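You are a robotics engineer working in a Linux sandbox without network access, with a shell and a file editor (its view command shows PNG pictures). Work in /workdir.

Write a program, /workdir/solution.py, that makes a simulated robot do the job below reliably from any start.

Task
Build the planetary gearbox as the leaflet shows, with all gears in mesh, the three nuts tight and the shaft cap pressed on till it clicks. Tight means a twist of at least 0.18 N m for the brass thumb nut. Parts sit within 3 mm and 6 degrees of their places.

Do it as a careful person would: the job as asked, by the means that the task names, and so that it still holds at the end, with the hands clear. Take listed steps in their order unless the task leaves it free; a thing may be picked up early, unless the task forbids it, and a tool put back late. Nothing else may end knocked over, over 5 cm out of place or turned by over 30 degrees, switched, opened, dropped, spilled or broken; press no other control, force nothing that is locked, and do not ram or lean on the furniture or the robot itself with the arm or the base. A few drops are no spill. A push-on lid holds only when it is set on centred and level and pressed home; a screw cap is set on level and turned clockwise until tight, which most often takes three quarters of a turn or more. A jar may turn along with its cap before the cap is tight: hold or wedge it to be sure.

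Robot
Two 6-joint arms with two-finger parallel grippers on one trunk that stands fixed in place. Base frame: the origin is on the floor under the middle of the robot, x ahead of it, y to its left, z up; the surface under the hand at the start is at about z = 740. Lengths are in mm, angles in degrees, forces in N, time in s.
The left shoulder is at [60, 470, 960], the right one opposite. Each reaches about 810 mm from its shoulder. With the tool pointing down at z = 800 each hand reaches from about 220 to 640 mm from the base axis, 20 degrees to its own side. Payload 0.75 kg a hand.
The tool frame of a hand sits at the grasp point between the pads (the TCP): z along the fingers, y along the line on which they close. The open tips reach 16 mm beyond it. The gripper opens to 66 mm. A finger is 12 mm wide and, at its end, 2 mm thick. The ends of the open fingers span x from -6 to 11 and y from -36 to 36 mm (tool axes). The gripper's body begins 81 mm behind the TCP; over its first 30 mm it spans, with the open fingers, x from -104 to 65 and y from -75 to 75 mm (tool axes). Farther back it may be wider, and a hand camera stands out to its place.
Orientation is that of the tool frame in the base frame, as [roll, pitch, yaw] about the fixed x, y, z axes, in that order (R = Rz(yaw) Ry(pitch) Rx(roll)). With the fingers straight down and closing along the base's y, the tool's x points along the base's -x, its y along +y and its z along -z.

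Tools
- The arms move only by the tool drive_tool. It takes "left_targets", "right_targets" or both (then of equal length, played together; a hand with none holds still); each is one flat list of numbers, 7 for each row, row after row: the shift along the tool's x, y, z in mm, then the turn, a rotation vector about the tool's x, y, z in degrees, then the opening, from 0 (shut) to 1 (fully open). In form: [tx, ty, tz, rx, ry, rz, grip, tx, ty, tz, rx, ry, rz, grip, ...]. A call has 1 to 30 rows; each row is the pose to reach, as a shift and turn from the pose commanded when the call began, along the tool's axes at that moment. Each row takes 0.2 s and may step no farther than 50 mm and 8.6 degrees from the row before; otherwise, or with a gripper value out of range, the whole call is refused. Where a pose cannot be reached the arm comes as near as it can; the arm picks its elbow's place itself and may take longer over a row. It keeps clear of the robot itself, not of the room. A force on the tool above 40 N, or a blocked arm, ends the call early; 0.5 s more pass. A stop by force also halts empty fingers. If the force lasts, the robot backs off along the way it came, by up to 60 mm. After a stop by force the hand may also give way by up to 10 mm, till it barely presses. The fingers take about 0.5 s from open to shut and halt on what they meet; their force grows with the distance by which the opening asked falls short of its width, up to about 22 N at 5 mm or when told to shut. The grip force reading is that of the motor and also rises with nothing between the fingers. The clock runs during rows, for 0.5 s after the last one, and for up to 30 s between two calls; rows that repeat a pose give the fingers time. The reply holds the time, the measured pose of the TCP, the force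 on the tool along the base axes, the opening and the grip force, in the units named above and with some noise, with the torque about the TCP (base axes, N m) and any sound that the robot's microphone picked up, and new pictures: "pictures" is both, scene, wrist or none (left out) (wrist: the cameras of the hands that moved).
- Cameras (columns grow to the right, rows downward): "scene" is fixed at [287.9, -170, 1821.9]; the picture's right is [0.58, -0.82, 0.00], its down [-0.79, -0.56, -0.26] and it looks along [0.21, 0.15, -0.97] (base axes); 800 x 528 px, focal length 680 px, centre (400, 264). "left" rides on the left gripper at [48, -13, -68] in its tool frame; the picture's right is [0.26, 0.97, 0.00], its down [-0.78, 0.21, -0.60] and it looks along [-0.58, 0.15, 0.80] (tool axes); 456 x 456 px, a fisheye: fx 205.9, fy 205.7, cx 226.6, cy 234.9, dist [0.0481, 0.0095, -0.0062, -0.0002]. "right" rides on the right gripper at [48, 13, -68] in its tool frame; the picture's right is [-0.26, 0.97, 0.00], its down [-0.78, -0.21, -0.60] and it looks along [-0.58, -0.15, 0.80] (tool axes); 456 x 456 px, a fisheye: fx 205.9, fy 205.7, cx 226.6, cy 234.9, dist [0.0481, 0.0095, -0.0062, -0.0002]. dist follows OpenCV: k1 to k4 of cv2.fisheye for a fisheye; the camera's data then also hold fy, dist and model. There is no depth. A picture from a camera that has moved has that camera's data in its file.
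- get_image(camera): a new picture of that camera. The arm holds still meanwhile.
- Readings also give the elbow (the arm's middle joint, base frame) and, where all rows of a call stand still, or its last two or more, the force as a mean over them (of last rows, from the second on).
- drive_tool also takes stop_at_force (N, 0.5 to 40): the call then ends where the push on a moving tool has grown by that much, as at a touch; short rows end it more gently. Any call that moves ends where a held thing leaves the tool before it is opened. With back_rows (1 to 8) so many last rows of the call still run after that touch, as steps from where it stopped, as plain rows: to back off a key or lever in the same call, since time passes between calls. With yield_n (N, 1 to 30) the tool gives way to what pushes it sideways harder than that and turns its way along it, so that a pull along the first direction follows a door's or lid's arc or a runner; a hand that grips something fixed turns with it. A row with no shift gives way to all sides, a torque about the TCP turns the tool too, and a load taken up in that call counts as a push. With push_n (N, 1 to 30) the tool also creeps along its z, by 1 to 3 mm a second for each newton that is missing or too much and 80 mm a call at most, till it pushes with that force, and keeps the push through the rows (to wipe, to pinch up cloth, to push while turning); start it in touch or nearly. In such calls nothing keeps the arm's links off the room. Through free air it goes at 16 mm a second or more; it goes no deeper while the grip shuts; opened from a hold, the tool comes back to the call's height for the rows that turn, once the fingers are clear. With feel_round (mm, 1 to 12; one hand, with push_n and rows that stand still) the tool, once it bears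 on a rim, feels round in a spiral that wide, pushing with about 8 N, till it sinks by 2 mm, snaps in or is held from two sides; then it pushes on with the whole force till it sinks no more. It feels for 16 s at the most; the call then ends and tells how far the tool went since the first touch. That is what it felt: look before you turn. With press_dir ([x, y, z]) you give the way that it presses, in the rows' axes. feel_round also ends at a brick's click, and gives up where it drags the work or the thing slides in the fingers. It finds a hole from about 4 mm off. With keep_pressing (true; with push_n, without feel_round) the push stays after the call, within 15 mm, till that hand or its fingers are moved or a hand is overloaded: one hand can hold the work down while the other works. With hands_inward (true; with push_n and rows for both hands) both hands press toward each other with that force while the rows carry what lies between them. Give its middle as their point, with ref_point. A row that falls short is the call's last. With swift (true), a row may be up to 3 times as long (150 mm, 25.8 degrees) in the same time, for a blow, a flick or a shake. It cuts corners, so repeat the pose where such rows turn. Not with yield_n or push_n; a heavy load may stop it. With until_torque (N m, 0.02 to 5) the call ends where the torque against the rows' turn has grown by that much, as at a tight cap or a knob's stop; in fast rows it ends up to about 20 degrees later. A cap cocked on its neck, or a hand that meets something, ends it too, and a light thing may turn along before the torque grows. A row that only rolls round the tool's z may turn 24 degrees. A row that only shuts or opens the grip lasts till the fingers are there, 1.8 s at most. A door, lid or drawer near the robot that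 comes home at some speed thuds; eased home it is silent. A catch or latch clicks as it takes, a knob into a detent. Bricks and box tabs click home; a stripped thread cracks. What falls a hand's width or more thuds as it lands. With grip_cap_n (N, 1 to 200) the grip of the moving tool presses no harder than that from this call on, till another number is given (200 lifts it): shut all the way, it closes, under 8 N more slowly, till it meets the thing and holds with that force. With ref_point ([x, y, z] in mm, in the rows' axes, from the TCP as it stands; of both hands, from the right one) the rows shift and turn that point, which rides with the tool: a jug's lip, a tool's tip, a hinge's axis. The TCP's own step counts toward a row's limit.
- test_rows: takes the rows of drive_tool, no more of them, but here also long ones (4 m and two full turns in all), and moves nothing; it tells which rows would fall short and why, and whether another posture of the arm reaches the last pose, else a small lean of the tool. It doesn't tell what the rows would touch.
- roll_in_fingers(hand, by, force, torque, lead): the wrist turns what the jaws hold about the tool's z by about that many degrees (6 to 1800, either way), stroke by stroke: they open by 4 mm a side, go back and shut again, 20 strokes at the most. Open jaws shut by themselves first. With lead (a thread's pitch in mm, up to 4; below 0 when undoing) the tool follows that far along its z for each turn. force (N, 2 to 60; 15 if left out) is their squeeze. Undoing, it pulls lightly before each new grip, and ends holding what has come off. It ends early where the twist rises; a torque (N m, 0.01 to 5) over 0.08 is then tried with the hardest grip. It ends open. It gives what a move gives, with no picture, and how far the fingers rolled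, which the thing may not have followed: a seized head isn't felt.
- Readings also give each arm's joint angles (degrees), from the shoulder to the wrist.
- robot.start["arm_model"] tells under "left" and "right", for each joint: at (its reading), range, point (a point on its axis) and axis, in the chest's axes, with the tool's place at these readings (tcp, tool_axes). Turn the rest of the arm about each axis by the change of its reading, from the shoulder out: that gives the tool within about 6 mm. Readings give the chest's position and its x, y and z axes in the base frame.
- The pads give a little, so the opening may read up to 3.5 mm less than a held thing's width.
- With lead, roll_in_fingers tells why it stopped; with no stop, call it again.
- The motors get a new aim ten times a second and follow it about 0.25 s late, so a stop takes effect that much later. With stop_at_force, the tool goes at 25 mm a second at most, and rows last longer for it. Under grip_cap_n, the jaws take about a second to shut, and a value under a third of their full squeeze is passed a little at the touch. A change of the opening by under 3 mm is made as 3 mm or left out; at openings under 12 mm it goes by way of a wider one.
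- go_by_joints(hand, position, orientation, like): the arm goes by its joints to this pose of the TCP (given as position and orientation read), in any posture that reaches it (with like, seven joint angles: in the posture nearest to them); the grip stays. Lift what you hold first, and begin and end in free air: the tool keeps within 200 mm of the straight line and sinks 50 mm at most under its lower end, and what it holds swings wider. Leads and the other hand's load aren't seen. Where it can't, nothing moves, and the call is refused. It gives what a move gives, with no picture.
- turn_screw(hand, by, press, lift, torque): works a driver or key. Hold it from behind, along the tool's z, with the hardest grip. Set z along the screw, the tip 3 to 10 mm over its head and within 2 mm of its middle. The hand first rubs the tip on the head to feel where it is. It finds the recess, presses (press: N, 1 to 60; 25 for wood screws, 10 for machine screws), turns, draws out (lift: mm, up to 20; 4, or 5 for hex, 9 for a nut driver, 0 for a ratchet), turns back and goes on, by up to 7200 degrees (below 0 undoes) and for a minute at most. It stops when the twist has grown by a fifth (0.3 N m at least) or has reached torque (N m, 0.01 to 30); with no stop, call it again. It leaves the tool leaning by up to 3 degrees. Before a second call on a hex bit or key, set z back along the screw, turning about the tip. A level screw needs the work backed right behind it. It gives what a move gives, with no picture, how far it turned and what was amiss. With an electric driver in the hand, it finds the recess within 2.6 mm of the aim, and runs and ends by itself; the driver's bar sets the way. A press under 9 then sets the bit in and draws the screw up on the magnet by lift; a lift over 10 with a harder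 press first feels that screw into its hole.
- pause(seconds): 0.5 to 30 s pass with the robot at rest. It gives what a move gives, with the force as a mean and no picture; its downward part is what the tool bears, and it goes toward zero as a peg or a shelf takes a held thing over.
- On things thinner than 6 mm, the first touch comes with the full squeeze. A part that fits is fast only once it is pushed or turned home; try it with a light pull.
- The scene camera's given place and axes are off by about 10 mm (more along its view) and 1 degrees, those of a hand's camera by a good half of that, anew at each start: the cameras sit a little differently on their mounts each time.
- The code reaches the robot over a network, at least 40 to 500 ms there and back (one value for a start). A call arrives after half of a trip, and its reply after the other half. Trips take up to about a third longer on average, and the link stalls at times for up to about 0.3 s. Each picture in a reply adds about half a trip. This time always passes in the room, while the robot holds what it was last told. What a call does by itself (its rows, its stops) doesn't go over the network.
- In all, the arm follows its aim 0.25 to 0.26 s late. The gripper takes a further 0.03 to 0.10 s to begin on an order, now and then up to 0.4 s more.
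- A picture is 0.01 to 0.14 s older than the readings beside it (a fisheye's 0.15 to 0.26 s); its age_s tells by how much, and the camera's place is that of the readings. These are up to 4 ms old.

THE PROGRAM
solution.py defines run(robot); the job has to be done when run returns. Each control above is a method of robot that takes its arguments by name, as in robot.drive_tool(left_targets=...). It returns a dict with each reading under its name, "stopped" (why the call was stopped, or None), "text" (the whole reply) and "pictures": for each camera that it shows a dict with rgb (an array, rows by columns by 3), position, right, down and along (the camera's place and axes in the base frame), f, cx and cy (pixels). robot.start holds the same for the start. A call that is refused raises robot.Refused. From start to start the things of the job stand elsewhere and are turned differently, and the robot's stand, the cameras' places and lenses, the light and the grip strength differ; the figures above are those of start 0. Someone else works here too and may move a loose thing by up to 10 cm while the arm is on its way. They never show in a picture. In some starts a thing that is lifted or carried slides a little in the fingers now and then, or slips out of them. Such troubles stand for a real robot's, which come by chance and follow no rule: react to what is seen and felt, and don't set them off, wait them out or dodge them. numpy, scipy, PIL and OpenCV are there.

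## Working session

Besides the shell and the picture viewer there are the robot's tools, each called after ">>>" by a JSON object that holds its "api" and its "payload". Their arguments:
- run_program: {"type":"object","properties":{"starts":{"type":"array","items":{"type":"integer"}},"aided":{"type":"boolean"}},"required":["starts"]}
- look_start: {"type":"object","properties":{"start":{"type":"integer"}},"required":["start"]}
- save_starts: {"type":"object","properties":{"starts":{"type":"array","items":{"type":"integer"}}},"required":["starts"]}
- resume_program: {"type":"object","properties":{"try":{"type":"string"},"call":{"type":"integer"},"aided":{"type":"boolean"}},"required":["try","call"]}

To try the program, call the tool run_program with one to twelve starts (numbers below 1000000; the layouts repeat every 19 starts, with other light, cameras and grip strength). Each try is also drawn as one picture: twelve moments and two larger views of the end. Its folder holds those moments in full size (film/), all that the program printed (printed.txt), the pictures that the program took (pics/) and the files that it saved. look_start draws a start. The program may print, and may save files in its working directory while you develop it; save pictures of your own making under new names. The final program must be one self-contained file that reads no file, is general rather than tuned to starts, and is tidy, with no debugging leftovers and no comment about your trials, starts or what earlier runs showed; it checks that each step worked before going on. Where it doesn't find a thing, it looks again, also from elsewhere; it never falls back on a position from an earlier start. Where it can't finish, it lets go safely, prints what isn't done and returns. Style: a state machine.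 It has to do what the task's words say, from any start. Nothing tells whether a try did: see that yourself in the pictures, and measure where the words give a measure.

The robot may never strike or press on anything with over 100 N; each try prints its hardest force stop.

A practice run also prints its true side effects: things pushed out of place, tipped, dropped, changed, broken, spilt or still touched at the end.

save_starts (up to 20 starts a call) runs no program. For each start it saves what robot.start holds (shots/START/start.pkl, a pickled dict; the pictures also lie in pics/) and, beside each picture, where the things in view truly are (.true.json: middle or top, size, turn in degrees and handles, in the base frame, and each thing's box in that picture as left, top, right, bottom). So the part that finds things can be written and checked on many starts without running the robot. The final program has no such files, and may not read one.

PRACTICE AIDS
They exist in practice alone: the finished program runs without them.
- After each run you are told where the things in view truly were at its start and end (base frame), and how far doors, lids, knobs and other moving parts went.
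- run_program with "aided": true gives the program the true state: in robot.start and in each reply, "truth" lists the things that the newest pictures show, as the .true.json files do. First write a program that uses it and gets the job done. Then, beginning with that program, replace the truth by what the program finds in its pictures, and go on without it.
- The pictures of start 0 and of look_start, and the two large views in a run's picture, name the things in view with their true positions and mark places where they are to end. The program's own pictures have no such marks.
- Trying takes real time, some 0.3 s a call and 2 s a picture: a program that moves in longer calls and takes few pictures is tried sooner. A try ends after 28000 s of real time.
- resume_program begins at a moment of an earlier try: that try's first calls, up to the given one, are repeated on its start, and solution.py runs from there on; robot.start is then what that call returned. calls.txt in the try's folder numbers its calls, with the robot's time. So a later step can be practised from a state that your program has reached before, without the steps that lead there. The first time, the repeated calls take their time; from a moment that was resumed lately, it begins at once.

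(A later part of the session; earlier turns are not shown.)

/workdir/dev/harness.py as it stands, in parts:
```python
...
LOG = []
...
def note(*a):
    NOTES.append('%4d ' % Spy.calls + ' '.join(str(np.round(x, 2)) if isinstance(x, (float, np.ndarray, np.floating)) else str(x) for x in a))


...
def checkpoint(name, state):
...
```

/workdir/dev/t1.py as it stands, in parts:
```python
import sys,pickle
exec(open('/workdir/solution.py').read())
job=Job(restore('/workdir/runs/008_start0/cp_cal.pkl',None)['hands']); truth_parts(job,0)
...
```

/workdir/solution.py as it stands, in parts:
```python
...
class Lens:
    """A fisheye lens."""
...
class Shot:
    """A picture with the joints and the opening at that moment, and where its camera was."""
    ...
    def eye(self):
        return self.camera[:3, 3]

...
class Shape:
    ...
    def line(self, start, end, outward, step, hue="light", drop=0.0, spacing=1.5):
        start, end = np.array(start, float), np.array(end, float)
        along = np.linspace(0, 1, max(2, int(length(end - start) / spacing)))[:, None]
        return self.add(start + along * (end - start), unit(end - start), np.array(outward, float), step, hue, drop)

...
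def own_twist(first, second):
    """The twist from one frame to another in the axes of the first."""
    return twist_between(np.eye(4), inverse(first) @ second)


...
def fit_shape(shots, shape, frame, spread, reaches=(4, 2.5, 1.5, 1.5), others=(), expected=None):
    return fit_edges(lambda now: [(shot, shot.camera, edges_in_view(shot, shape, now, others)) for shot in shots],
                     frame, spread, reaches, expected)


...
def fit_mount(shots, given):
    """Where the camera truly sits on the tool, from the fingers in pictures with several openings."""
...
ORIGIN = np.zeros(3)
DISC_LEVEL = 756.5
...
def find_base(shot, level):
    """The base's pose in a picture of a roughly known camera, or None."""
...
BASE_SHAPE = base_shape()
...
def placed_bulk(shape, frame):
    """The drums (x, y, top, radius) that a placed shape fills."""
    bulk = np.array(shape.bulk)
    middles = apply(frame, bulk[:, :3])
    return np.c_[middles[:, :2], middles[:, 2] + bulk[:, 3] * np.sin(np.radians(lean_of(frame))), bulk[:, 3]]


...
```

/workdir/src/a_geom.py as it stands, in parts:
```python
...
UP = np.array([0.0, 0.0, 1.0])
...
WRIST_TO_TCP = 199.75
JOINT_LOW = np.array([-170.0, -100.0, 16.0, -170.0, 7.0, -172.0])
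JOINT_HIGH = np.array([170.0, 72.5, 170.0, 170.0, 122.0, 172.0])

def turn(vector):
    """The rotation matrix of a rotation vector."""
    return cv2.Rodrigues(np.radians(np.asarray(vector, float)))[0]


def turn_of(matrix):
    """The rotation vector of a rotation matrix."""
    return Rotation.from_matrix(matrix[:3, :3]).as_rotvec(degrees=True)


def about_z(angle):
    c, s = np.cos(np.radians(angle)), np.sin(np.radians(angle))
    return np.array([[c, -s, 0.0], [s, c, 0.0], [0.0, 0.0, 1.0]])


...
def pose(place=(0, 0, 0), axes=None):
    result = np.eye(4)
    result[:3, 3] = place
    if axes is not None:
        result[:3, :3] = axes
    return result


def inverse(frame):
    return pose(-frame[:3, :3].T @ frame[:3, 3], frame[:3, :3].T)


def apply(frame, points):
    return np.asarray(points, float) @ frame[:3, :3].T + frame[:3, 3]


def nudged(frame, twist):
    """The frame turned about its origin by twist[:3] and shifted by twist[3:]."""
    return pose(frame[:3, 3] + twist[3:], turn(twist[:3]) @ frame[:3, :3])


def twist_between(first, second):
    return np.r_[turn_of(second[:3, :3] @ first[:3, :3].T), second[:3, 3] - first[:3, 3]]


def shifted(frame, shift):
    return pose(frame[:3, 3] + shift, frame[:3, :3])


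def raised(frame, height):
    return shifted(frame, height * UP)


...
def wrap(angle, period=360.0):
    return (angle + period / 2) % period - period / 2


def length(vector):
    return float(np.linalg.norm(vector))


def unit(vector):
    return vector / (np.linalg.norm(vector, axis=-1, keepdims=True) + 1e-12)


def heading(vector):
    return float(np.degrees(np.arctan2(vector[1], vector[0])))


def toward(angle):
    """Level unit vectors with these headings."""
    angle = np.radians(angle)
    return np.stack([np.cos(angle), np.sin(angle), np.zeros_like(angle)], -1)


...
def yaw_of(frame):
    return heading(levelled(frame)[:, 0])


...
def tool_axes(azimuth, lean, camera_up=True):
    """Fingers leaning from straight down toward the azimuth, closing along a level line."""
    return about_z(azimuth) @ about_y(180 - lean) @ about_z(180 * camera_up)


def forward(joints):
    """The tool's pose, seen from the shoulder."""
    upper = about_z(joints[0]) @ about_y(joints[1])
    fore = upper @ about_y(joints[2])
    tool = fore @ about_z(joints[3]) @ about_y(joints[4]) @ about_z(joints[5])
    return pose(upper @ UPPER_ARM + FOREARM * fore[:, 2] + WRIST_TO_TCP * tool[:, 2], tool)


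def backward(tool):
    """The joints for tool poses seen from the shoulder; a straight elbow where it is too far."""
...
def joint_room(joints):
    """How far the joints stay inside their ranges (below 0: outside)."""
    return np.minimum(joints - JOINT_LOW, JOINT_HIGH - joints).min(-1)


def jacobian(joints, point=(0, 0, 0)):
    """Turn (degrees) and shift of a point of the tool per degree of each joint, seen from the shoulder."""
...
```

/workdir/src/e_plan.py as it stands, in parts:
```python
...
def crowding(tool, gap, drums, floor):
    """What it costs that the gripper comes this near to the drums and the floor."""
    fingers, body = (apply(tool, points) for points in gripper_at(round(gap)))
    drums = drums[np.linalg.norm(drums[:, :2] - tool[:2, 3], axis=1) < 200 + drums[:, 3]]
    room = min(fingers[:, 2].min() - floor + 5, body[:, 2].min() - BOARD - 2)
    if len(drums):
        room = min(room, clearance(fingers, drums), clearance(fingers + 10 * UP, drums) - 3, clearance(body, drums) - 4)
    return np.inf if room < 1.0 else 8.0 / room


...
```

```bash
cd /workdir && mkdir -p old && cp -r src old/src1 && cp dev/x*.py old/
sed -i 's/JOINT_HIGH = np.array(\[170.0, 72.5/JOINT_HIGH = np.array([170.0, 72.0/' src/a_geom.py
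cat > src/d_arm.py <<'E'


# --------------------------------------------------------------------------------------
# One arm: its true geometry, its moves and its camera
# --------------------------------------------------------------------------------------
FULL_GAP = 66.0
PLAY = np.array([0.27, 0.75, 0.60, 0.13, 0.12, 0.26])
STILL = np.array([0.015, 0.03, 0.03, 0.08, 0.05, 0.15])
STIFFNESS = np.array([1.4, 4.3, 2.8, 0.45, 1.7, 0.15])
CROSSING_LEVEL, CROSSING_ROOM = 28.0, 13.0
NO_LOAD = np.zeros((0, 3))
NO_DRUMS = np.zeros((0, 4))


class Trouble(Exception):
    """A move was stopped, or something is not as the step needs it."""


@functools.lru_cache(None)
def gripper_points(gap):
    """Points on the fingers, then on the underside of the gripper's body, in the tool frame."""
    sections = np.array([(-2, 8, 0, 2, 16), (-22, 18, 5, 25, -36), (-27, 28, 6, 31, -50), (-34, 28, 8, 30, -72)], float)
    depths = np.r_[16:-36:-3.5, -36:-73:-6]
    points = []
    for low, high, inner, outer, z in zip(*(np.interp(-depths, -sections[:, 4], column) for column in sections.T)):
        for x, y in ((low, inner), (low, (inner + outer) / 2), (low, outer), ((low + high) / 2, outer), (high, inner), (high, outer)):
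            points += [(x, y + gap / 2, z), (x, -y - gap / 2, z)]
    body = [(x, y, z) for x, z in ((-104, -96), (-92, -90), (-78, -84), (-60, -81), (-45, -81), (-96, -112), (-86, -128))
            for y in (-22, -11, 0, 11, 22)]
    body += [(x, y, -81) for x in (-30, 10) for y in range(-75, 76, 10)] + [(65, y, -81) for y in (-30, -15, 0, 15, 30)]
    return np.array(points, float), np.array(body, float)


def clearance(points, drums):
    """How near the points come to drums (x, y, top, radius) that stand on the table."""
    low, high = points.min(0), points.max(0)
    near = (drums[:, 2] > low[2] - 40) & (np.maximum(low[:2] - drums[:, :2], drums[:, :2] - high[:2]).max(1) < drums[:, 3] + 40)
    if not near.any():
        return 40.0
    drums = drums[near]
    aside = np.hypot(points[:, :1] - drums[:, 0], points[:, 1:2] - drums[:, 1]) - drums[:, 3]
    above = points[:, 2:] - drums[:, 2]
    return float(np.where((aside > 0) & (above > 0), np.hypot(aside, above), np.maximum(aside, above)).min())


def camera_pose(picture):
    axes = np.array([picture["right"], picture["down"], picture["along"]]).T
    return pose(picture["position"], Rotation.from_matrix(axes).as_matrix())


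def row_count(first, second):
    """How many rows it takes from one set of joint angles to another."""
    step = twist_between(forward(first), forward(second))
    return max(length(step[:3]) / 8.0, length(step[3:]) / 47.0, abs(second - first).max() / 14.0)


def ahead_of(tool):
    """The level direction in which the fingers point."""
    return unit(tool[:3, 2] * (1, 1, 0))


class Hand:
    """Poses are true ones in the frame of the work; joints are as they are read.

    A joint lags behind its aim by its play. slack is the reading less the aim.
    """

    def __init__(self, robot, side):
        self.robot, self.side = robot, side
        self.sign = 1 if side == "left" else -1
        self.given_shoulder = pose((60.0, 470.0 * self.sign, 960.0))
        self.shoulder, self.offsets = self.given_shoulder, np.zeros(6)
        self.slack, self.opening = np.zeros(6), FULL_GAP
        self.reply = self.joints = self.partner = self.fingers = None
        self.read(robot.start)
        picture = robot.start["pictures"][side]
        self.lens = Lens(picture)
        self.given_mount = self.mount = inverse(self.tool) @ camera_pose(picture)
        self.sightings, self.heard = [], ""

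    def read(self, reply):
        self.reply = reply
        axes = Rotation.from_euler("xyz", reply[self.side + "_orientation"], degrees=True).as_matrix()
        self.joints = backward(inverse(self.given_shoulder) @ pose(reply[self.side + "_position"], axes))

    @property
    def aim(self):
        return self.joints - self.slack

    @property
    def tool(self):
        return self.tool_at(self.joints)

    @property
    def gap(self):
        return self.reply[self.side + "_finger_gap"]

    @property
    def lift(self):
        """The upward force on the tool."""
        return self.reply[self.side + "_force"][2]

    @property
    def twist(self):
        """The torque on the tool about the upright."""
        return self.reply[self.side + "_ft_torque"][2]

    def tool_at(self, joints):
        return self.shoulder @ forward(joints + self.offsets)

    def joints_for(self, tool):
        joints = backward(inverse(self.shoulder) @ tool) - self.offsets
        joints[..., 5] = wrap(joints[..., 5])
        return joints

    def strain(self, tools):
        """How ill these poses of the tool suit the arm; infinite where it cannot take them."""
        joints = self.joints_for(tools)
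        room = joint_room(joints)
        strain = (np.maximum(45 - joints[..., 2], 0) / 14) ** 2 + (np.maximum(28 - joints[..., 4], 0) / 8) ** 2
        strain += (np.maximum(12 - room, 0) / 4.5) ** 2 + (np.maximum(abs(joints[..., 3]) - 50, 0) / 30) ** 2
        strain += (np.maximum(125 - abs(joints[..., 5]), 0) / 60) ** 2
        return np.where(room > 1.5, strain, np.inf)

    def bearing_to(self, place):
        """The heading from the shoulder to a place."""
        return heading(np.asarray(place)[:2] - self.shoulder[:2, 3])

    def from_robot(self, place):
        """A place of the robot's base frame in the frame of the work."""
        return apply(self.shoulder @ inverse(self.given_shoulder), place)

    def within_reach(self, tool, bend=24.0, dip=70.0):
        """The pose, drawn toward the shoulder till the elbow is bent and the upper arm clear of its stop."""
        inward = -toward(self.bearing_to(tool[:3, 3]))
        for _ in range(150):
            joints = self.joints_for(tool)
            if joints[1] < dip and joints[2] > bend:
                break
            tool = shifted(tool, 3 * inward)
        return tool

    def view_pose(self, place, height, swing=20.0, lean=35.0):
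        """A pose above the place with the camera looking down on it, or as near as the arm gets."""
        axes = tool_axes(self.bearing_to(place) - self.sign * swing, lean)
        return self.within_reach(pose((place[0], place[1], height), axes), 28, 63)

    def park_pose(self):
        place = self.from_robot((390, 450 * self.sign, 1020))
        return self.view_pose(place, place[2], lean=25)

    # ----- pictures and calibration

    def shot(self, reply=None):
        picture = (reply or self.robot.get_image(camera=self.side))["pictures"][self.side]
        joints = backward(inverse(self.given_shoulder) @ camera_pose(picture) @ inverse(self.given_mount))
        return self.locate(Shot(picture["rgb"], self.lens, joints, self.gap))

    def locate(self, shot):
        shot.locate(self.tool_at(shot.joints) @ self.mount, self.mount)
        return shot

    def learn(self, shot, fit):
        """Refit shoulder, joint offsets and camera mount to all sightings of the base; return the worst miss."""
        spread = np.linalg.inv(fit.information + 1e-4 * np.eye(6)) + np.diag(np.square([0.1] * 3 + [0.4] * 3))
        self.sightings.append((shot.joints, inverse(shot.camera) @ fit.frame, np.linalg.cholesky(np.linalg.inv(spread)).T))
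        finger_weight = np.linalg.cholesky(self.fingers.information + np.diag([2.0] * 3 + [0.01] * 3)).T

        def model(change):
            return (nudged(self.shoulder, change[:6]), self.offsets + np.r_[0, change[6:11]],
                    nudged(self.mount, change[11:]))

        def misses(change):
            shoulder, offsets, mount = model(change)
            seen = [weight @ own_twist(shoulder @ forward(joints + offsets) @ mount @ base, np.eye(4))
                    for joints, base, weight in self.sightings]
            return np.concatenate([miss / np.sqrt(1 + length(miss) / 6) for miss in seen]
                                  + [shoulder[2, :2] / 0.005, [(shoulder[2, 3] + DISC_LEVEL - 960) / 12], offsets / 2.5,
                                     finger_weight @ twist_between(np.eye(4), self.fingers.frame @ inverse(mount))])
        for _ in range(3):
            now = misses(np.zeros(17))
            slopes = np.array([(misses(0.01 * step) - now) / 0.01 for step in np.eye(17)]).T
            self.shoulder, self.offsets, self.mount = model(-np.linalg.solve(slopes.T @ slopes + 1e-4 * np.eye(17),
                                                                             slopes.T @ now))
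        return max(length((self.tool_at(joints) @ self.mount @ base)[:2, 3]) for joints, base, _ in self.sightings)

    # ----- moves

    def send(self, aims, look=False, **options):
        """Drive through these aims of the joints. With look, return a picture from the last one."""
        steps = [self.aim]
        for aim in list(aims) + [aims[-1]] * 2 * look:
            count = row_count(steps[-1], aim) / (3 if options.get("swift") else 1)
            steps += list(np.linspace(steps[-1], aim, int(count) + 2)[1:])
        for first in range(0, len(steps) - 1, 30):
            start, chunk = inverse(forward(steps[first])), steps[first + 1:first + 31]
            moves = [start @ forward(aim) for aim in chunk]
            rows = [float(value) for move in moves for value in (*move[:3, 3], *turn_of(move), self.opening / FULL_GAP)]
            if look and first + 31 >= len(steps):
                options["pictures"] = "wrist"
            reply = self.robot.drive_tool(**{self.side + "_targets": rows}, **options)
            for hand, aim in ((self, chunk[-1]), (self.partner, self.partner.aim)):
                hand.read(reply)
                hand.slack = np.zeros(6) if reply["stopped"] else wrap(hand.joints - aim)
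            self.heard += " ".join(line for line in reply["text"].split("\n") if line.startswith("heard"))
            if reply["stopped"]:
                raise Trouble(reply["stopped"].split(";")[0])
        return self.shot(self.reply) if look else None

    def move(self, *tools, pace=25.0, look=False):
        """Go through these poses of the tool in free air, with the play of the joints taken up beforehand."""
        path = [self.joints] + [np.clip(self.joints_for(tool), JOINT_LOW, JOINT_HIGH) for tool in tools]
        aims, lead = [], -self.slack
        for here, goal in zip(path, path[1:]):
            lead = np.where(abs(goal - here) > STILL, np.sign(goal - here) * PLAY, lead)
            count = max(row_count(here, goal) * 1.1, length(forward(goal)[:3, 3] - forward(here)[:3, 3]) / pace)
            aims += list(np.linspace(here, goal, int(count) + 2)[1:] + lead)
        shot = self.send(aims, look)
        moved = self.joints - path[0]
        nearby = np.where(abs(moved) > 0.6 * PLAY, -np.sign(moved) * PLAY, self.slack)
        self.slack = np.clip(np.where(abs(np.diff(path, axis=0)).sum(0) > 1.5, -lead, nearby), -PLAY, PLAY)
        return shot

    def travel(self, goal, drums, load=NO_LOAD, look=False):
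        """Rise till the gripper and its load clear all drums, cross over and come down to the goal."""
        points = np.vstack([*gripper_points(round(self.opening)), load])

        def free(tool, slack=0.0):
            placed = apply(tool, points)
            return placed[:, 2].min() > CROSSING_LEVEL - slack and clearance(placed, drums) > CROSSING_ROOM - slack

        def lifted(tool, rise):
            return self.within_reach(raised(tool, rise), 19, 72) if rise else tool
        tools = self.tool, goal
        rises = [next((rise for rise in range(0, 200, 6) if free(lifted(tool, rise))), 200) for tool in tools]
        for _ in range(40):
            ends = np.clip(self.joints_for(np.array([lifted(*end) for end in zip(tools, rises)])), JOINT_LOW, JOINT_HIGH)
            if all(free(self.tool_at(joints), 3) for joints in np.linspace(*ends, 2 * int(row_count(*ends)) + 3)):
                break
            rises[int(tools[1][2, 3] + rises[1] < tools[0][2, 3] + rises[0])] += 12
        up, down = ([lifted(tool, rise * share) for share in (0, 1 / 3, 2 / 3, 1)] if rise else [tool]
                    for tool, rise in zip(tools, rises))
        self.move(*up[1:], *down[::-1], pace=40)
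        return self.shot() if look else None

    def steered(self, point, shift, roll=0.0):
        """An aim that shifts a point of the tool: down by the arm, sideways by the wrist, which has little play."""
        axes = self.tool[:3, :3]
        sway = np.radians(np.cross(axes.T, axes @ (point + (0, 0, WRIST_TO_TCP))))
        tilt = np.linalg.solve(sway[:2, :2].T, shift[:2] - roll * sway[2, :2])
        spin = np.r_[tilt, roll]
        aim = forward(self.aim) @ pose(-WRIST_TO_TCP * UP) @ pose(axes=turn(spin)) @ pose(WRIST_TO_TCP * UP)
        return backward(raised(aim, shift[2] - spin @ sway[:, 2]))

    def glide(self, point, shift, roll=0.0):
        """One small step of a point of the tool."""
        self.send([self.steered(point, shift, roll)])

    def jiggle(self, point, shift, radius, roll, phase):
        """Such a step, with a small circle round its end and a roll to and fro."""
        self.send([self.steered(point, shift + radius * toward(phase + angle), roll * np.sin(np.radians(angle)))
                   for angle in np.arange(60.0, 361.0, 60.0)] + [self.steered(point, shift)])

    def settle(self, point, spot, touch=False):
        """Let a point of the tool down to the spot, or with touch till it bears; return how far above the spot it is."""
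        owed = 0.0
        for _ in range(16):
            miss = spot - apply(self.tool, point)
            if (owed > 3 if touch else miss[2] > -0.8 or owed > 9) or miss[2] > 6:
                break
            down = float(np.clip(-0.55 * miss[2], 1.5, 5.0))
            self.glide(point, np.r_[0.6 * miss[:2] * (owed < 2), -down])
            above = (apply(self.tool, point) - spot)[2]
            owed = max(0.0, owed + down + miss[2] + above) if above < 2.5 or not touch else 0.0
        return (apply(self.tool, point) - spot)[2]

    def press(self, point, force):
        """Bear straight down with a point of the tool that is in touch."""
        levers = np.degrees(jacobian(self.joints + self.offsets, point)[5]) / 1000
        lead = -force * levers / STIFFNESS
        goal = self.joints + lead + np.sign(lead) * PLAY * (abs(lead) > 0.2)
        self.send([(self.aim + goal) / 2, goal, goal])

    def relax(self):
        """Stop pressing."""
        self.send([self.joints - self.slack / 2, self.joints])

    def grip(self, opening, look=False):
        self.opening = float(np.clip(opening, 0, FULL_GAP))
        return self.send([self.aim], look)
E
cat > build.py <<'E'
import sys,glob,re
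# build.py            -> final solution.py (dev lines stripped)
# build.py dev [f...] -> with the logging harness and the given scripts (main(robot) overrides the state machine)
src=''.join(open(f).read() for f in sorted(glob.glob('/workdir/src/[a-z]_*.py')))
if len(sys.argv)>1:
    src+=open('/workdir/dev/harness.py').read()+''.join('\n'+open(f).read() for f in sys.argv[2:])
else: src=re.sub(r'.*# dev\n','',src)
compile(src,'solution.py','exec'); open('/workdir/solution.py','w').write(src); print(len(src.split('\n')),'lines')
E
sed -i 's/gripper_at(round(gap))/gripper_points(round(gap))/; /^gripper_at = /,+2d' src/e_plan.py
cat > src/g_work.py <<'E'


# --------------------------------------------------------------------------------------
# Calibration: each arm learns its true geometry from its own fingers and from the base
# --------------------------------------------------------------------------------------
CALIBRATION_VIEWS = ((40, 130, 20, 40), (150, 110, 15, 50), (30, 110, 55, 45), (110, 190, 60, 20), (60, 95, 15, 30), (0, 80, 25, 42))


def calibrate(hand, attempt):
    """Tie the hand to the frame of the base as it stands; raise Trouble if that fails."""
    hand.shoulder, hand.offsets, hand.mount, hand.sightings = hand.given_shoulder, np.zeros(6), hand.given_mount, []
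    shots = []
    for gap in (66, 33, 10):
        hand.opening = gap
        spot = np.array([470, hand.sign * (60 + 2.5 * gap), 0]) + 70 * min(attempt, 1) * toward(140.0 * attempt)
        shots.append(hand.move(hand.view_pose(spot, 960), pace=45, look=True))
    hand.fingers = fit_mount(shots, hand.given_mount)
    hand.mount, hand.opening = hand.fingers.frame, FULL_GAP
    found = [(fit, shot) for shot in shots for fit in [find_base(hand.locate(shot), DISC_LEVEL)] if fit]
    note(hand.side, 'mount', twist_between(hand.given_mount, hand.mount), hand.fingers.share, [(f.count, round(f.share, 2)) for f, _ in found])  # dev
    if not found or hand.fingers.share < 0.4:
        raise Trouble(f"the {hand.side} camera does not see the base and its own fingers")
    fit, shot = max(found, key=lambda pair: pair[0].count)
    to_work = inverse(pose(np.r_[fit.frame[:2, 3], DISC_LEVEL], about_z(yaw_of(fit.frame))))
    hand.shoulder, fit.frame = to_work @ hand.shoulder, to_work @ fit.frame
    miss = hand.learn(hand.locate(shot), fit)
    for back, height, swing, lean in CALIBRATION_VIEWS:
        place = -back * toward(hand.bearing_to(ORIGIN) - hand.sign * swing)
        shot = hand.move(hand.view_pose(place, height, swing, lean), pace=45, look=True)
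        fit = fit_shape([shot], BASE_SHAPE, np.eye(4), (3, 3, 3, 15, 15, 15), (14, 10, 7, 4, 2.5, 1.5, 1.5))
        if fit.share < 0.6:
            shot = hand.shot()
            fit = find_base(shot, 0.0)
        if fit:
            miss = hand.learn(shot, fit)
            note('   ', twist_between(np.eye(4), fit.frame), fit.share, fit.count, miss)  # dev
        if miss > 3:
            break
    note('offsets', hand.offsets, 'shoulder', twist_between(np.eye(4), hand.shoulder))  # dev
    if miss > 3 or len(hand.sightings) < 6:
        raise Trouble(f"the {hand.side} camera's views of the base do not agree")
E
cat > dev/y1.py <<'E'
SURVEY_SPOTS = ((370, 110), (530, 120), (560, 390), (390, 380))
def main(robot):
    hands = [Hand(robot, 'left'), Hand(robot, 'right')]
    hands[0].partner, hands[1].partner = hands[1], hands[0]
    for hand in hands:
        hand.move(hand.park_pose(), pace=45)
    for hand in hands:
        calibrate(hand, 0)
        for x, y in SURVEY_SPOTS:
            shot = hand.travel(hand.view_pose(hand.from_robot((x, hand.sign * y, 740)), 130), placed_bulk(BASE_SHAPE, np.eye(4)), look=True)
            LOG[-1]['tag'] = 'survey'
        hand.move(hand.park_pose(), pace=45)
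    r = robot.get_image(camera='scene')
    LOG.append(dict(kind='scene', pic=r['pictures']['scene'], truth=r.get('truth')))
    checkpoint('cal', dict(hands=hands))
E
python3 build.py dev dev/y1.py
```

```text
1238 lines
```

>>> {"api": "run_program", "payload": {"starts": [1,5,6,7,12,14,15,17], "aided": true}}

```text
start 1: the program ran to its end; ended at 68 s after 40 calls; force stops 0; side effects: none; picture: runs/044_start1/film.png
truly, at the start (base frame, mm): steel dowel middle [480.0, 150.0, 763.0], turned -90.0 degrees; planet gear middle [490.0, 395.0, 759.0], turned -90.0 degrees; steel dowel middle [538.0, 150.0, 763.0], turned -90.0 degrees; planet gear middle [490.0, 320.0, 759.0], turned -90.0 degrees; steel dowel middle [596.0, 150.0, 763.0], turned -90.0 degrees; planet gear middle [416.0, 164.0, 751.0], turned -126.0 degrees; blue bearing middle [560.0, 400.0, 757.0], turned -90.0 degrees; blue bearing middle [560.0, 340.0, 757.0], turned -90.0 degrees; blue bearing middle [560.0, 280.0, 757.0], turned -90.0 degrees; blue bearing middle [560.0, 220.0, 757.0], turned -90.0 degrees; sun gear middle [690.0, 210.0, 780.0], turned -90.0 degrees; ring gear middle [753.0, 345.0, 757.0], turned -35.0 degrees; three-armed cover middle [651.0, -320.0, 761.0], turned -90.0 degrees; hand crank middle [685.0, -158.0, 765.0], turned -90.0 degrees; brass thumb nut middle [485.0, -140.0, 758.0], turned -90.0 degrees; brass thumb nut middle [485.0, -205.0, 758.0], turned -90.0 degrees
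truly, at the end (base frame, mm): steel dowel middle [480.0, 150.0, 763.0], turned -90.0 degrees; planet gear middle [490.0, 395.0, 759.0], turned -90.0 degrees; steel dowel middle [538.0, 150.0, 763.0], turned -90.0 degrees; planet gear middle [490.0, 320.0, 759.0], turned -90.0 degrees; steel dowel middle [596.0, 150.0, 763.0], turned -90.0 degrees; planet gear middle [416.0, 164.0, 751.0], turned -126.0 degrees; blue bearing middle [560.0, 400.0, 757.0], turned -90.0 degrees; blue bearing middle [560.0, 340.0, 757.0], turned -90.0 degrees; blue bearing middle [560.0, 280.0, 757.0], turned -90.0 degrees; blue bearing middle [560.0, 220.0, 757.0], turned -90.0 degrees; sun gear middle [690.0, 210.0, 780.0], turned -90.0 degrees; ring gear middle [753.0, 345.0, 757.0], turned -35.0 degrees; three-armed cover middle [651.0, -320.0, 761.0], turned -90.0 degrees; hand crank middle [685.0, -158.0, 765.0], turned -90.0 degrees; brass thumb nut middle [485.0, -140.0, 758.0], turned -90.0 degrees; brass thumb nut middle [485.0, -205.0, 758.0], turned -90.0 degrees
calls 40 real 39 cpu 4

start 5: the program ran to its end; ended at 71 s after 40 calls; force stops 0; side effects: none; picture: runs/044_start5/film.png
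truly, at the start (base frame, mm): steel dowel middle [430.0, 250.0, 763.0], turned -90.0 degrees; planet gear middle [440.0, 495.0, 759.0], turned -90.0 degrees; steel dowel middle [488.0, 250.0, 763.0], turned -90.0 degrees; planet gear middle [348.0, 281.0, 747.0], turned 170.0 degrees; steel dowel middle [546.0, 250.0, 763.0], turned -90.0 degrees; planet gear middle [435.0, 302.0, 755.0], turned 7.0 degrees; blue bearing middle [510.0, 500.0, 757.0], turned -90.0 degrees; blue bearing middle [510.0, 440.0, 757.0], turned -90.0 degrees; blue bearing middle [510.0, 380.0, 757.0], turned -90.0 degrees; blue bearing middle [510.0, 320.0, 757.0], turned -90.0 degrees; sun gear middle [640.0, 310.0, 780.0], turned -90.0 degrees; ring gear middle [707.0, 452.0, 756.0], turned -176.0 degrees; three-armed cover middle [601.0, -220.0, 761.0], turned -90.0 degrees; hand crank middle [635.0, -58.0, 765.0], turned -90.0 degrees; brass thumb nut middle [359.0, -144.0, 747.0], turned -61.0 degrees; brass thumb nut middle [435.0, -105.0, 758.0], turned -90.0 degrees
truly, at the end (base frame, mm): steel dowel middle [430.0, 250.0, 763.0], turned -90.0 degrees; planet gear middle [440.0, 495.0, 759.0], turned -90.0 degrees; steel dowel middle [488.0, 250.0, 763.0], turned -90.0 degrees; planet gear middle [348.0, 281.0, 747.0], turned 170.0 degrees; steel dowel middle [546.0, 250.0, 763.0], turned -90.0 degrees; planet gear middle [435.0, 302.0, 755.0], turned 7.0 degrees; blue bearing middle [510.0, 500.0, 757.0], turned -90.0 degrees; blue bearing middle [510.0, 440.0, 757.0], turned -90.0 degrees; blue bearing middle [510.0, 380.0, 757.0], turned -90.0 degrees; blue bearing middle [510.0, 320.0, 757.0], turned -90.0 degrees; sun gear middle [640.0, 310.0, 780.0], turned -90.0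 degrees; ring gear middle [707.0, 452.0, 756.0], turned -176.0 degrees; three-armed cover middle [601.0, -220.0, 761.0], turned -90.0 degrees; hand crank middle [635.0, -58.0, 765.0], turned -90.0 degrees; brass thumb nut middle [359.0, -144.0, 747.0], turned -61.0 degrees; brass thumb nut middle [435.0, -105.0, 758.0], turned -90.0 degrees
calls 40 real 37 cpu 4

start 6: the program ran to its end; ended at 79 s after 39 calls; force stops 0; side effects: none; picture: runs/044_start6/film.png
truly, at the start (base frame, mm): steel dowel middle [480.0, 100.0, 763.0], turned -90.0 degrees; planet gear middle [436.0, 60.0, 755.0], turned -7.0 degrees; steel dowel middle [538.0, 100.0, 763.0], turned -90.0 degrees; planet gear middle [490.0, 270.0, 759.0], turned -90.0 degrees; steel dowel middle [596.0, 100.0, 763.0], turned -90.0 degrees; planet gear middle [425.0, 136.0, 752.0], turned -165.0 degrees; blue bearing middle [560.0, 350.0, 757.0], turned -90.0 degrees; blue bearing middle [560.0, 290.0, 757.0], turned -90.0 degrees; blue bearing middle [560.0, 230.0, 757.0], turned -90.0 degrees; blue bearing middle [560.0, 170.0, 757.0], turned -90.0 degrees; sun gear middle [690.0, 160.0, 780.0], turned -90.0 degrees; ring gear middle [756.0, 325.0, 755.0], turned -177.0 degrees; three-armed cover middle [651.0, -370.0, 761.0], turned -90.0 degrees; hand crank middle [685.0, -209.0, 765.0], turned -90.0 degrees; brass thumb nut middle [485.0, -190.0, 758.0], turned -90.0 degrees; brass thumb nut middle [485.0, -255.0, 758.0], turned -90.0 degrees
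truly, at the end (base frame, mm): steel dowel middle [480.0, 100.0, 763.0], turned -90.0 degrees; planet gear middle [436.0, 60.0, 755.0], turned -7.0 degrees; steel dowel middle [538.0, 100.0, 763.0], turned -90.0 degrees; planet gear middle [490.0, 270.0, 759.0], turned -90.0 degrees; steel dowel middle [596.0, 100.0, 763.0], turned -90.0 degrees; planet gear middle [425.0, 136.0, 752.0], turned -165.0 degrees; blue bearing middle [560.0, 350.0, 757.0], turned -90.0 degrees; blue bearing middle [560.0, 290.0, 757.0], turned -90.0 degrees; blue bearing middle [560.0, 230.0, 757.0], turned -90.0 degrees; blue bearing middle [560.0, 170.0, 757.0], turned -90.0 degrees; sun gear middle [690.0, 160.0, 780.0], turned -90.0 degrees; ring gear middle [756.0, 325.0, 755.0], turned -177.0 degrees; three-armed cover middle [651.0, -370.0, 761.0], turned -90.0 degrees; hand crank middle [685.0, -209.0, 765.0], turned -90.0 degrees; brass thumb nut middle [485.0, -190.0, 758.0], turned -90.0 degrees; brass thumb nut middle [485.0, -255.0, 758.0], turned -90.0 degrees
calls 39 real 40 cpu 4

start 7: the program ran to its end; ended at 82 s after 39 calls; force stops 0; side effects: none; picture: runs/044_start7/film.png
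truly, at the start (base frame, mm): steel dowel middle [430.0, 250.0, 763.0], turned -90.0 degrees; planet gear middle [440.0, 495.0, 759.0], turned -90.0 degrees; steel dowel middle [488.0, 250.0, 763.0], turned -90.0 degrees; planet gear middle [440.0, 420.0, 759.0], turned -90.0 degrees; steel dowel middle [546.0, 250.0, 763.0], turned -90.0 degrees; planet gear middle [372.0, 253.0, 752.0], turned 145.0 degrees; blue bearing middle [510.0, 500.0, 757.0], turned -90.0 degrees; blue bearing middle [510.0, 440.0, 757.0], turned -90.0 degrees; blue bearing middle [510.0, 380.0, 757.0], turned -90.0 degrees; blue bearing middle [510.0, 320.0, 757.0], turned -90.0 degrees; sun gear middle [640.0, 310.0, 780.0], turned -90.0 degrees; ring gear middle [692.0, 479.0, 755.0], turned 114.0 degrees; three-armed cover middle [601.0, -220.0, 761.0], turned -90.0 degrees; hand crank middle [676.0, 91.0, 765.0], turned 95.0 degrees; brass thumb nut middle [386.0, -148.0, 755.0], turned -113.0 degrees; brass thumb nut middle [435.0, -105.0, 758.0], turned -90.0 degrees
truly, at the end (base frame, mm): steel dowel middle [430.0, 250.0, 763.0], turned -90.0 degrees; planet gear middle [440.0, 495.0, 759.0], turned -90.0 degrees; steel dowel middle [488.0, 250.0, 763.0], turned -90.0 degrees; planet gear middle [440.0, 420.0, 759.0], turned -90.0 degrees; steel dowel middle [546.0, 250.0, 763.0], turned -90.0 degrees; planet gear middle [372.0, 253.0, 752.0], turned 145.0 degrees; blue bearing middle [510.0, 500.0, 757.0], turned -90.0 degrees; blue bearing middle [510.0, 440.0, 757.0], turned -90.0 degrees; blue bearing middle [510.0, 380.0, 757.0], turned -90.0 degrees; blue bearing middle [510.0, 320.0, 757.0], turned -90.0 degrees; sun gear middle [640.0, 310.0, 780.0], turned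 -90.0 degrees; ring gear middle [692.0, 479.0, 755.0], turned 114.0 degrees; three-armed cover middle [601.0, -220.0, 761.0], turned -90.0 degrees; hand crank middle [676.0, 91.0, 765.0], turned 95.0 degrees; brass thumb nut middle [386.0, -148.0, 755.0], turned -113.0 degrees; brass thumb nut middle [435.0, -105.0, 758.0], turned -90.0 degrees
calls 39 real 39 cpu 4

start 12: the program ran to its end; ended at 71 s after 39 calls; force stops 0; side effects: none; picture: runs/044_start12/film.png
truly, at the start (base frame, mm): steel dowel middle [430.0, 150.0, 763.0], turned -90.0 degrees; planet gear middle [464.0, 412.0, 755.0], turned -93.0 degrees; steel dowel middle [488.0, 150.0, 763.0], turned -90.0 degrees; planet gear middle [357.0, 110.0, 747.0], turned 97.0 degrees; steel dowel middle [546.0, 150.0, 763.0], turned -90.0 degrees; planet gear middle [376.0, 188.0, 752.0], turned 115.0 degrees; blue bearing middle [510.0, 400.0, 757.0], turned -90.0 degrees; blue bearing middle [510.0, 340.0, 757.0], turned -90.0 degrees; blue bearing middle [510.0, 280.0, 757.0], turned -90.0 degrees; blue bearing middle [510.0, 220.0, 757.0], turned -90.0 degrees; sun gear middle [640.0, 210.0, 780.0], turned -90.0 degrees; ring gear middle [644.0, 410.0, 758.0], turned 162.0 degrees; three-armed cover middle [601.0, -320.0, 761.0], turned -90.0 degrees; hand crank middle [635.0, -159.0, 765.0], turned -90.0 degrees; brass thumb nut middle [371.0, -248.0, 747.0], turned -90.0 degrees; brass thumb nut middle [435.0, -205.0, 758.0], turned -90.0 degrees
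truly, at the end (base frame, mm): steel dowel middle [430.0, 150.0, 763.0], turned -90.0 degrees; planet gear middle [464.0, 412.0, 755.0], turned -93.0 degrees; steel dowel middle [488.0, 150.0, 763.0], turned -90.0 degrees; planet gear middle [357.0, 110.0, 747.0], turned 97.0 degrees; steel dowel middle [546.0, 150.0, 763.0], turned -90.0 degrees; planet gear middle [376.0, 188.0, 752.0], turned 115.0 degrees; blue bearing middle [510.0, 400.0, 757.0], turned -90.0 degrees; blue bearing middle [510.0, 340.0, 757.0], turned -90.0 degrees; blue bearing middle [510.0, 280.0, 757.0], turned -90.0 degrees; blue bearing middle [510.0, 220.0, 757.0], turned -90.0 degrees; sun gear middle [640.0, 210.0, 780.0], turned -90.0 degrees; ring gear middle [644.0, 410.0, 758.0], turned 162.0 degrees; three-armed cover middle [601.0, -320.0, 761.0], turned -90.0 degrees; hand crank middle [635.0, -159.0, 765.0], turned -90.0 degrees; brass thumb nut middle [371.0, -248.0, 747.0], turned -90.0 degrees; brass thumb nut middle [435.0, -205.0, 758.0], turned -90.0 degrees
calls 39 real 37 cpu 4

start 14: the program ran to its end; ended at 83 s after 39 calls; force stops 0; side effects: none; picture: runs/044_start14/film.png
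truly, at the start (base frame, mm): steel dowel middle [430.0, 250.0, 763.0], turned -90.0 degrees; planet gear middle [440.0, 495.0, 759.0], turned -90.0 degrees; steel dowel middle [488.0, 250.0, 763.0], turned -90.0 degrees; planet gear middle [377.0, 209.0, 753.0], turned 177.0 degrees; steel dowel middle [682.0, 151.0, 763.0], turned 29.0 degrees; planet gear middle [379.0, 290.0, 753.0], turned 138.0 degrees; blue bearing middle [510.0, 500.0, 757.0], turned -90.0 degrees; blue bearing middle [510.0, 440.0, 757.0], turned -90.0 degrees; blue bearing middle [510.0, 380.0, 757.0], turned -90.0 degrees; blue bearing middle [510.0, 320.0, 757.0], turned -90.0 degrees; sun gear middle [640.0, 310.0, 780.0], turned -90.0 degrees; ring gear middle [697.0, 431.0, 757.0], turned -23.0 degrees; three-armed cover middle [601.0, -220.0, 761.0], turned -90.0 degrees; hand crank middle [635.0, -59.0, 765.0], turned -90.0 degrees; brass thumb nut middle [367.0, -144.0, 747.0], turned 171.0 degrees; brass thumb nut middle [432.0, -145.0, 755.0], turned 80.0 degrees
truly, at the end (base frame, mm): steel dowel middle [430.0, 250.0, 763.0], turned -90.0 degrees; planet gear middle [440.0, 495.0, 759.0], turned -90.0 degrees; steel dowel middle [488.0, 250.0, 763.0], turned -90.0 degrees; planet gear middle [377.0, 209.0, 753.0], turned 177.0 degrees; steel dowel middle [682.0, 151.0, 763.0], turned 29.0 degrees; planet gear middle [379.0, 290.0, 753.0], turned 138.0 degrees; blue bearing middle [510.0, 500.0, 757.0], turned -90.0 degrees; blue bearing middle [510.0, 440.0, 757.0], turned -90.0 degrees; blue bearing middle [510.0, 380.0, 757.0], turned -90.0 degrees; blue bearing middle [510.0, 320.0, 757.0], turned -90.0 degrees; sun gear middle [640.0, 310.0, 780.0], turned -90.0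 degrees; ring gear middle [697.0, 431.0, 757.0], turned -23.0 degrees; three-armed cover middle [601.0, -220.0, 761.0], turned -90.0 degrees; hand crank middle [635.0, -59.0, 765.0], turned -90.0 degrees; brass thumb nut middle [367.0, -144.0, 747.0], turned 171.0 degrees; brass thumb nut middle [432.0, -145.0, 755.0], turned 80.0 degrees
calls 39 real 42 cpu 4

start 15: the program ran to its end; ended at 15 s after 5 calls; force stops 0; side effects: none; picture: runs/044_start15/film.png
truly, at the start (base frame, mm): steel dowel middle [430.0, 150.0, 763.0], turned -90.0 degrees; planet gear middle [440.0, 395.0, 759.0], turned -90.0 degrees; steel dowel middle [488.0, 150.0, 763.0], turned -90.0 degrees; planet gear middle [457.0, 218.0, 755.0], turned 172.0 degrees; steel dowel middle [546.0, 150.0, 763.0], turned -90.0 degrees; planet gear middle [376.0, 167.0, 753.0], turned -141.0 degrees; blue bearing middle [510.0, 400.0, 757.0], turned -90.0 degrees; blue bearing middle [510.0, 340.0, 757.0], turned -90.0 degrees; blue bearing middle [510.0, 280.0, 757.0], turned -90.0 degrees; blue bearing middle [510.0, 220.0, 757.0], turned -90.0 degrees; sun gear middle [640.0, 210.0, 780.0], turned -90.0 degrees; ring gear middle [703.0, 341.0, 757.0], turned 154.0 degrees; three-armed cover middle [601.0, -320.0, 761.0], turned -90.0 degrees; hand crank middle [635.0, -159.0, 765.0], turned -90.0 degrees; brass thumb nut middle [435.0, -140.0, 758.0], turned -90.0 degrees; brass thumb nut middle [376.0, -247.0, 749.0], turned -163.0 degrees
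truly, at the end (base frame, mm): steel dowel middle [430.0, 150.0, 763.0], turned -90.0 degrees; planet gear middle [440.0, 395.0, 759.0], turned -90.0 degrees; steel dowel middle [488.0, 150.0, 763.0], turned -90.0 degrees; planet gear middle [457.0, 218.0, 755.0], turned 172.0 degrees; steel dowel middle [546.0, 150.0, 763.0], turned -90.0 degrees; planet gear middle [376.0, 167.0, 753.0], turned -141.0 degrees; blue bearing middle [510.0, 400.0, 757.0], turned -90.0 degrees; blue bearing middle [510.0, 340.0, 757.0], turned -90.0 degrees; blue bearing middle [510.0, 280.0, 757.0], turned -90.0 degrees; blue bearing middle [510.0, 220.0, 757.0], turned -90.0 degrees; sun gear middle [640.0, 210.0, 780.0], turned -90.0 degrees; ring gear middle [703.0, 341.0, 757.0], turned 154.0 degrees; three-armed cover middle [601.0, -320.0, 761.0], turned -90.0 degrees; hand crank middle [635.0, -159.0, 765.0], turned -90.0 degrees; brass thumb nut middle [435.0, -140.0, 758.0], turned -90.0 degrees; brass thumb nut middle [376.0, -247.0, 749.0], turned -163.0 degrees
Traceback (most recent call last):
  File "solution.py", line 1211, in run
    main(Spy(robot))
    ~~~~^^^^^^^^^^^^
  File "solution.py", line 1230, in main
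    calibrate(hand, 0)
    ~~~~~~~~~^^^^^^^^^
  File "solution.py", line 1102, in calibrate
    raise Trouble(f"the {hand.side} camera does not see the base and its own fingers")
<run_path>.Trouble: the left camera does not see the base and its own fingers

calls 5 real 7 cpu 1

start 17: the program ran to its end; ended at 15 s after 5 calls; force stops 0; side effects: none; picture: runs/044_start17/film.png
truly, at the start (base frame, mm): steel dowel middle [430.0, 150.0, 763.0], turned -90.0 degrees; planet gear middle [339.0, 178.0, 747.0], turned 131.0 degrees; steel dowel middle [488.0, 150.0, 763.0], turned -90.0 degrees; planet gear middle [440.0, 320.0, 759.0], turned -90.0 degrees; steel dowel middle [546.0, 150.0, 763.0], turned -90.0 degrees; planet gear middle [436.0, 194.0, 755.0], turned -38.0 degrees; blue bearing middle [510.0, 400.0, 757.0], turned -90.0 degrees; blue bearing middle [510.0, 340.0, 757.0], turned -90.0 degrees; blue bearing middle [510.0, 280.0, 757.0], turned -90.0 degrees; blue bearing middle [510.0, 220.0, 757.0], turned -90.0 degrees; sun gear middle [640.0, 210.0, 780.0], turned -90.0 degrees; ring gear middle [698.0, 342.0, 757.0], turned -170.0 degrees; three-armed cover middle [601.0, -320.0, 761.0], turned -90.0 degrees; hand crank middle [683.0, -89.0, 765.0], turned -92.0 degrees; brass thumb nut middle [377.0, -249.0, 751.0], turned 26.0 degrees; brass thumb nut middle [435.0, -205.0, 758.0], turned -90.0 degrees
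truly, at the end (base frame, mm): steel dowel middle [430.0, 150.0, 763.0], turned -90.0 degrees; planet gear middle [339.0, 178.0, 747.0], turned 131.0 degrees; steel dowel middle [488.0, 150.0, 763.0], turned -90.0 degrees; planet gear middle [440.0, 320.0, 759.0], turned -90.0 degrees; steel dowel middle [546.0, 150.0, 763.0], turned -90.0 degrees; planet gear middle [436.0, 194.0, 755.0], turned -38.0 degrees; blue bearing middle [510.0, 400.0, 757.0], turned -90.0 degrees; blue bearing middle [510.0, 340.0, 757.0], turned -90.0 degrees; blue bearing middle [510.0, 280.0, 757.0], turned -90.0 degrees; blue bearing middle [510.0, 220.0, 757.0], turned -90.0 degrees; sun gear middle [640.0, 210.0, 780.0], turned -90.0 degrees; ring gear middle [698.0, 342.0, 757.0], turned -170.0 degrees; three-armed cover middle [601.0, -320.0, 761.0], turned -90.0 degrees; hand crank middle [683.0, -89.0, 765.0], turned -92.0 degrees; brass thumb nut middle [377.0, -249.0, 751.0], turned 26.0 degrees; brass thumb nut middle [435.0, -205.0, 758.0], turned -90.0 degrees
Traceback (most recent call last):
  File "solution.py", line 1211, in run
    main(Spy(robot))
    ~~~~^^^^^^^^^^^^
  File "solution.py", line 1230, in main
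    calibrate(hand, 0)
    ~~~~~~~~~^^^^^^^^^
  File "solution.py", line 1102, in calibrate
    raise Trouble(f"the {hand.side} camera does not see the base and its own fingers")
<run_path>.Trouble: the left camera does not see the base and its own fingers

calls 5 real 7 cpu 1
```

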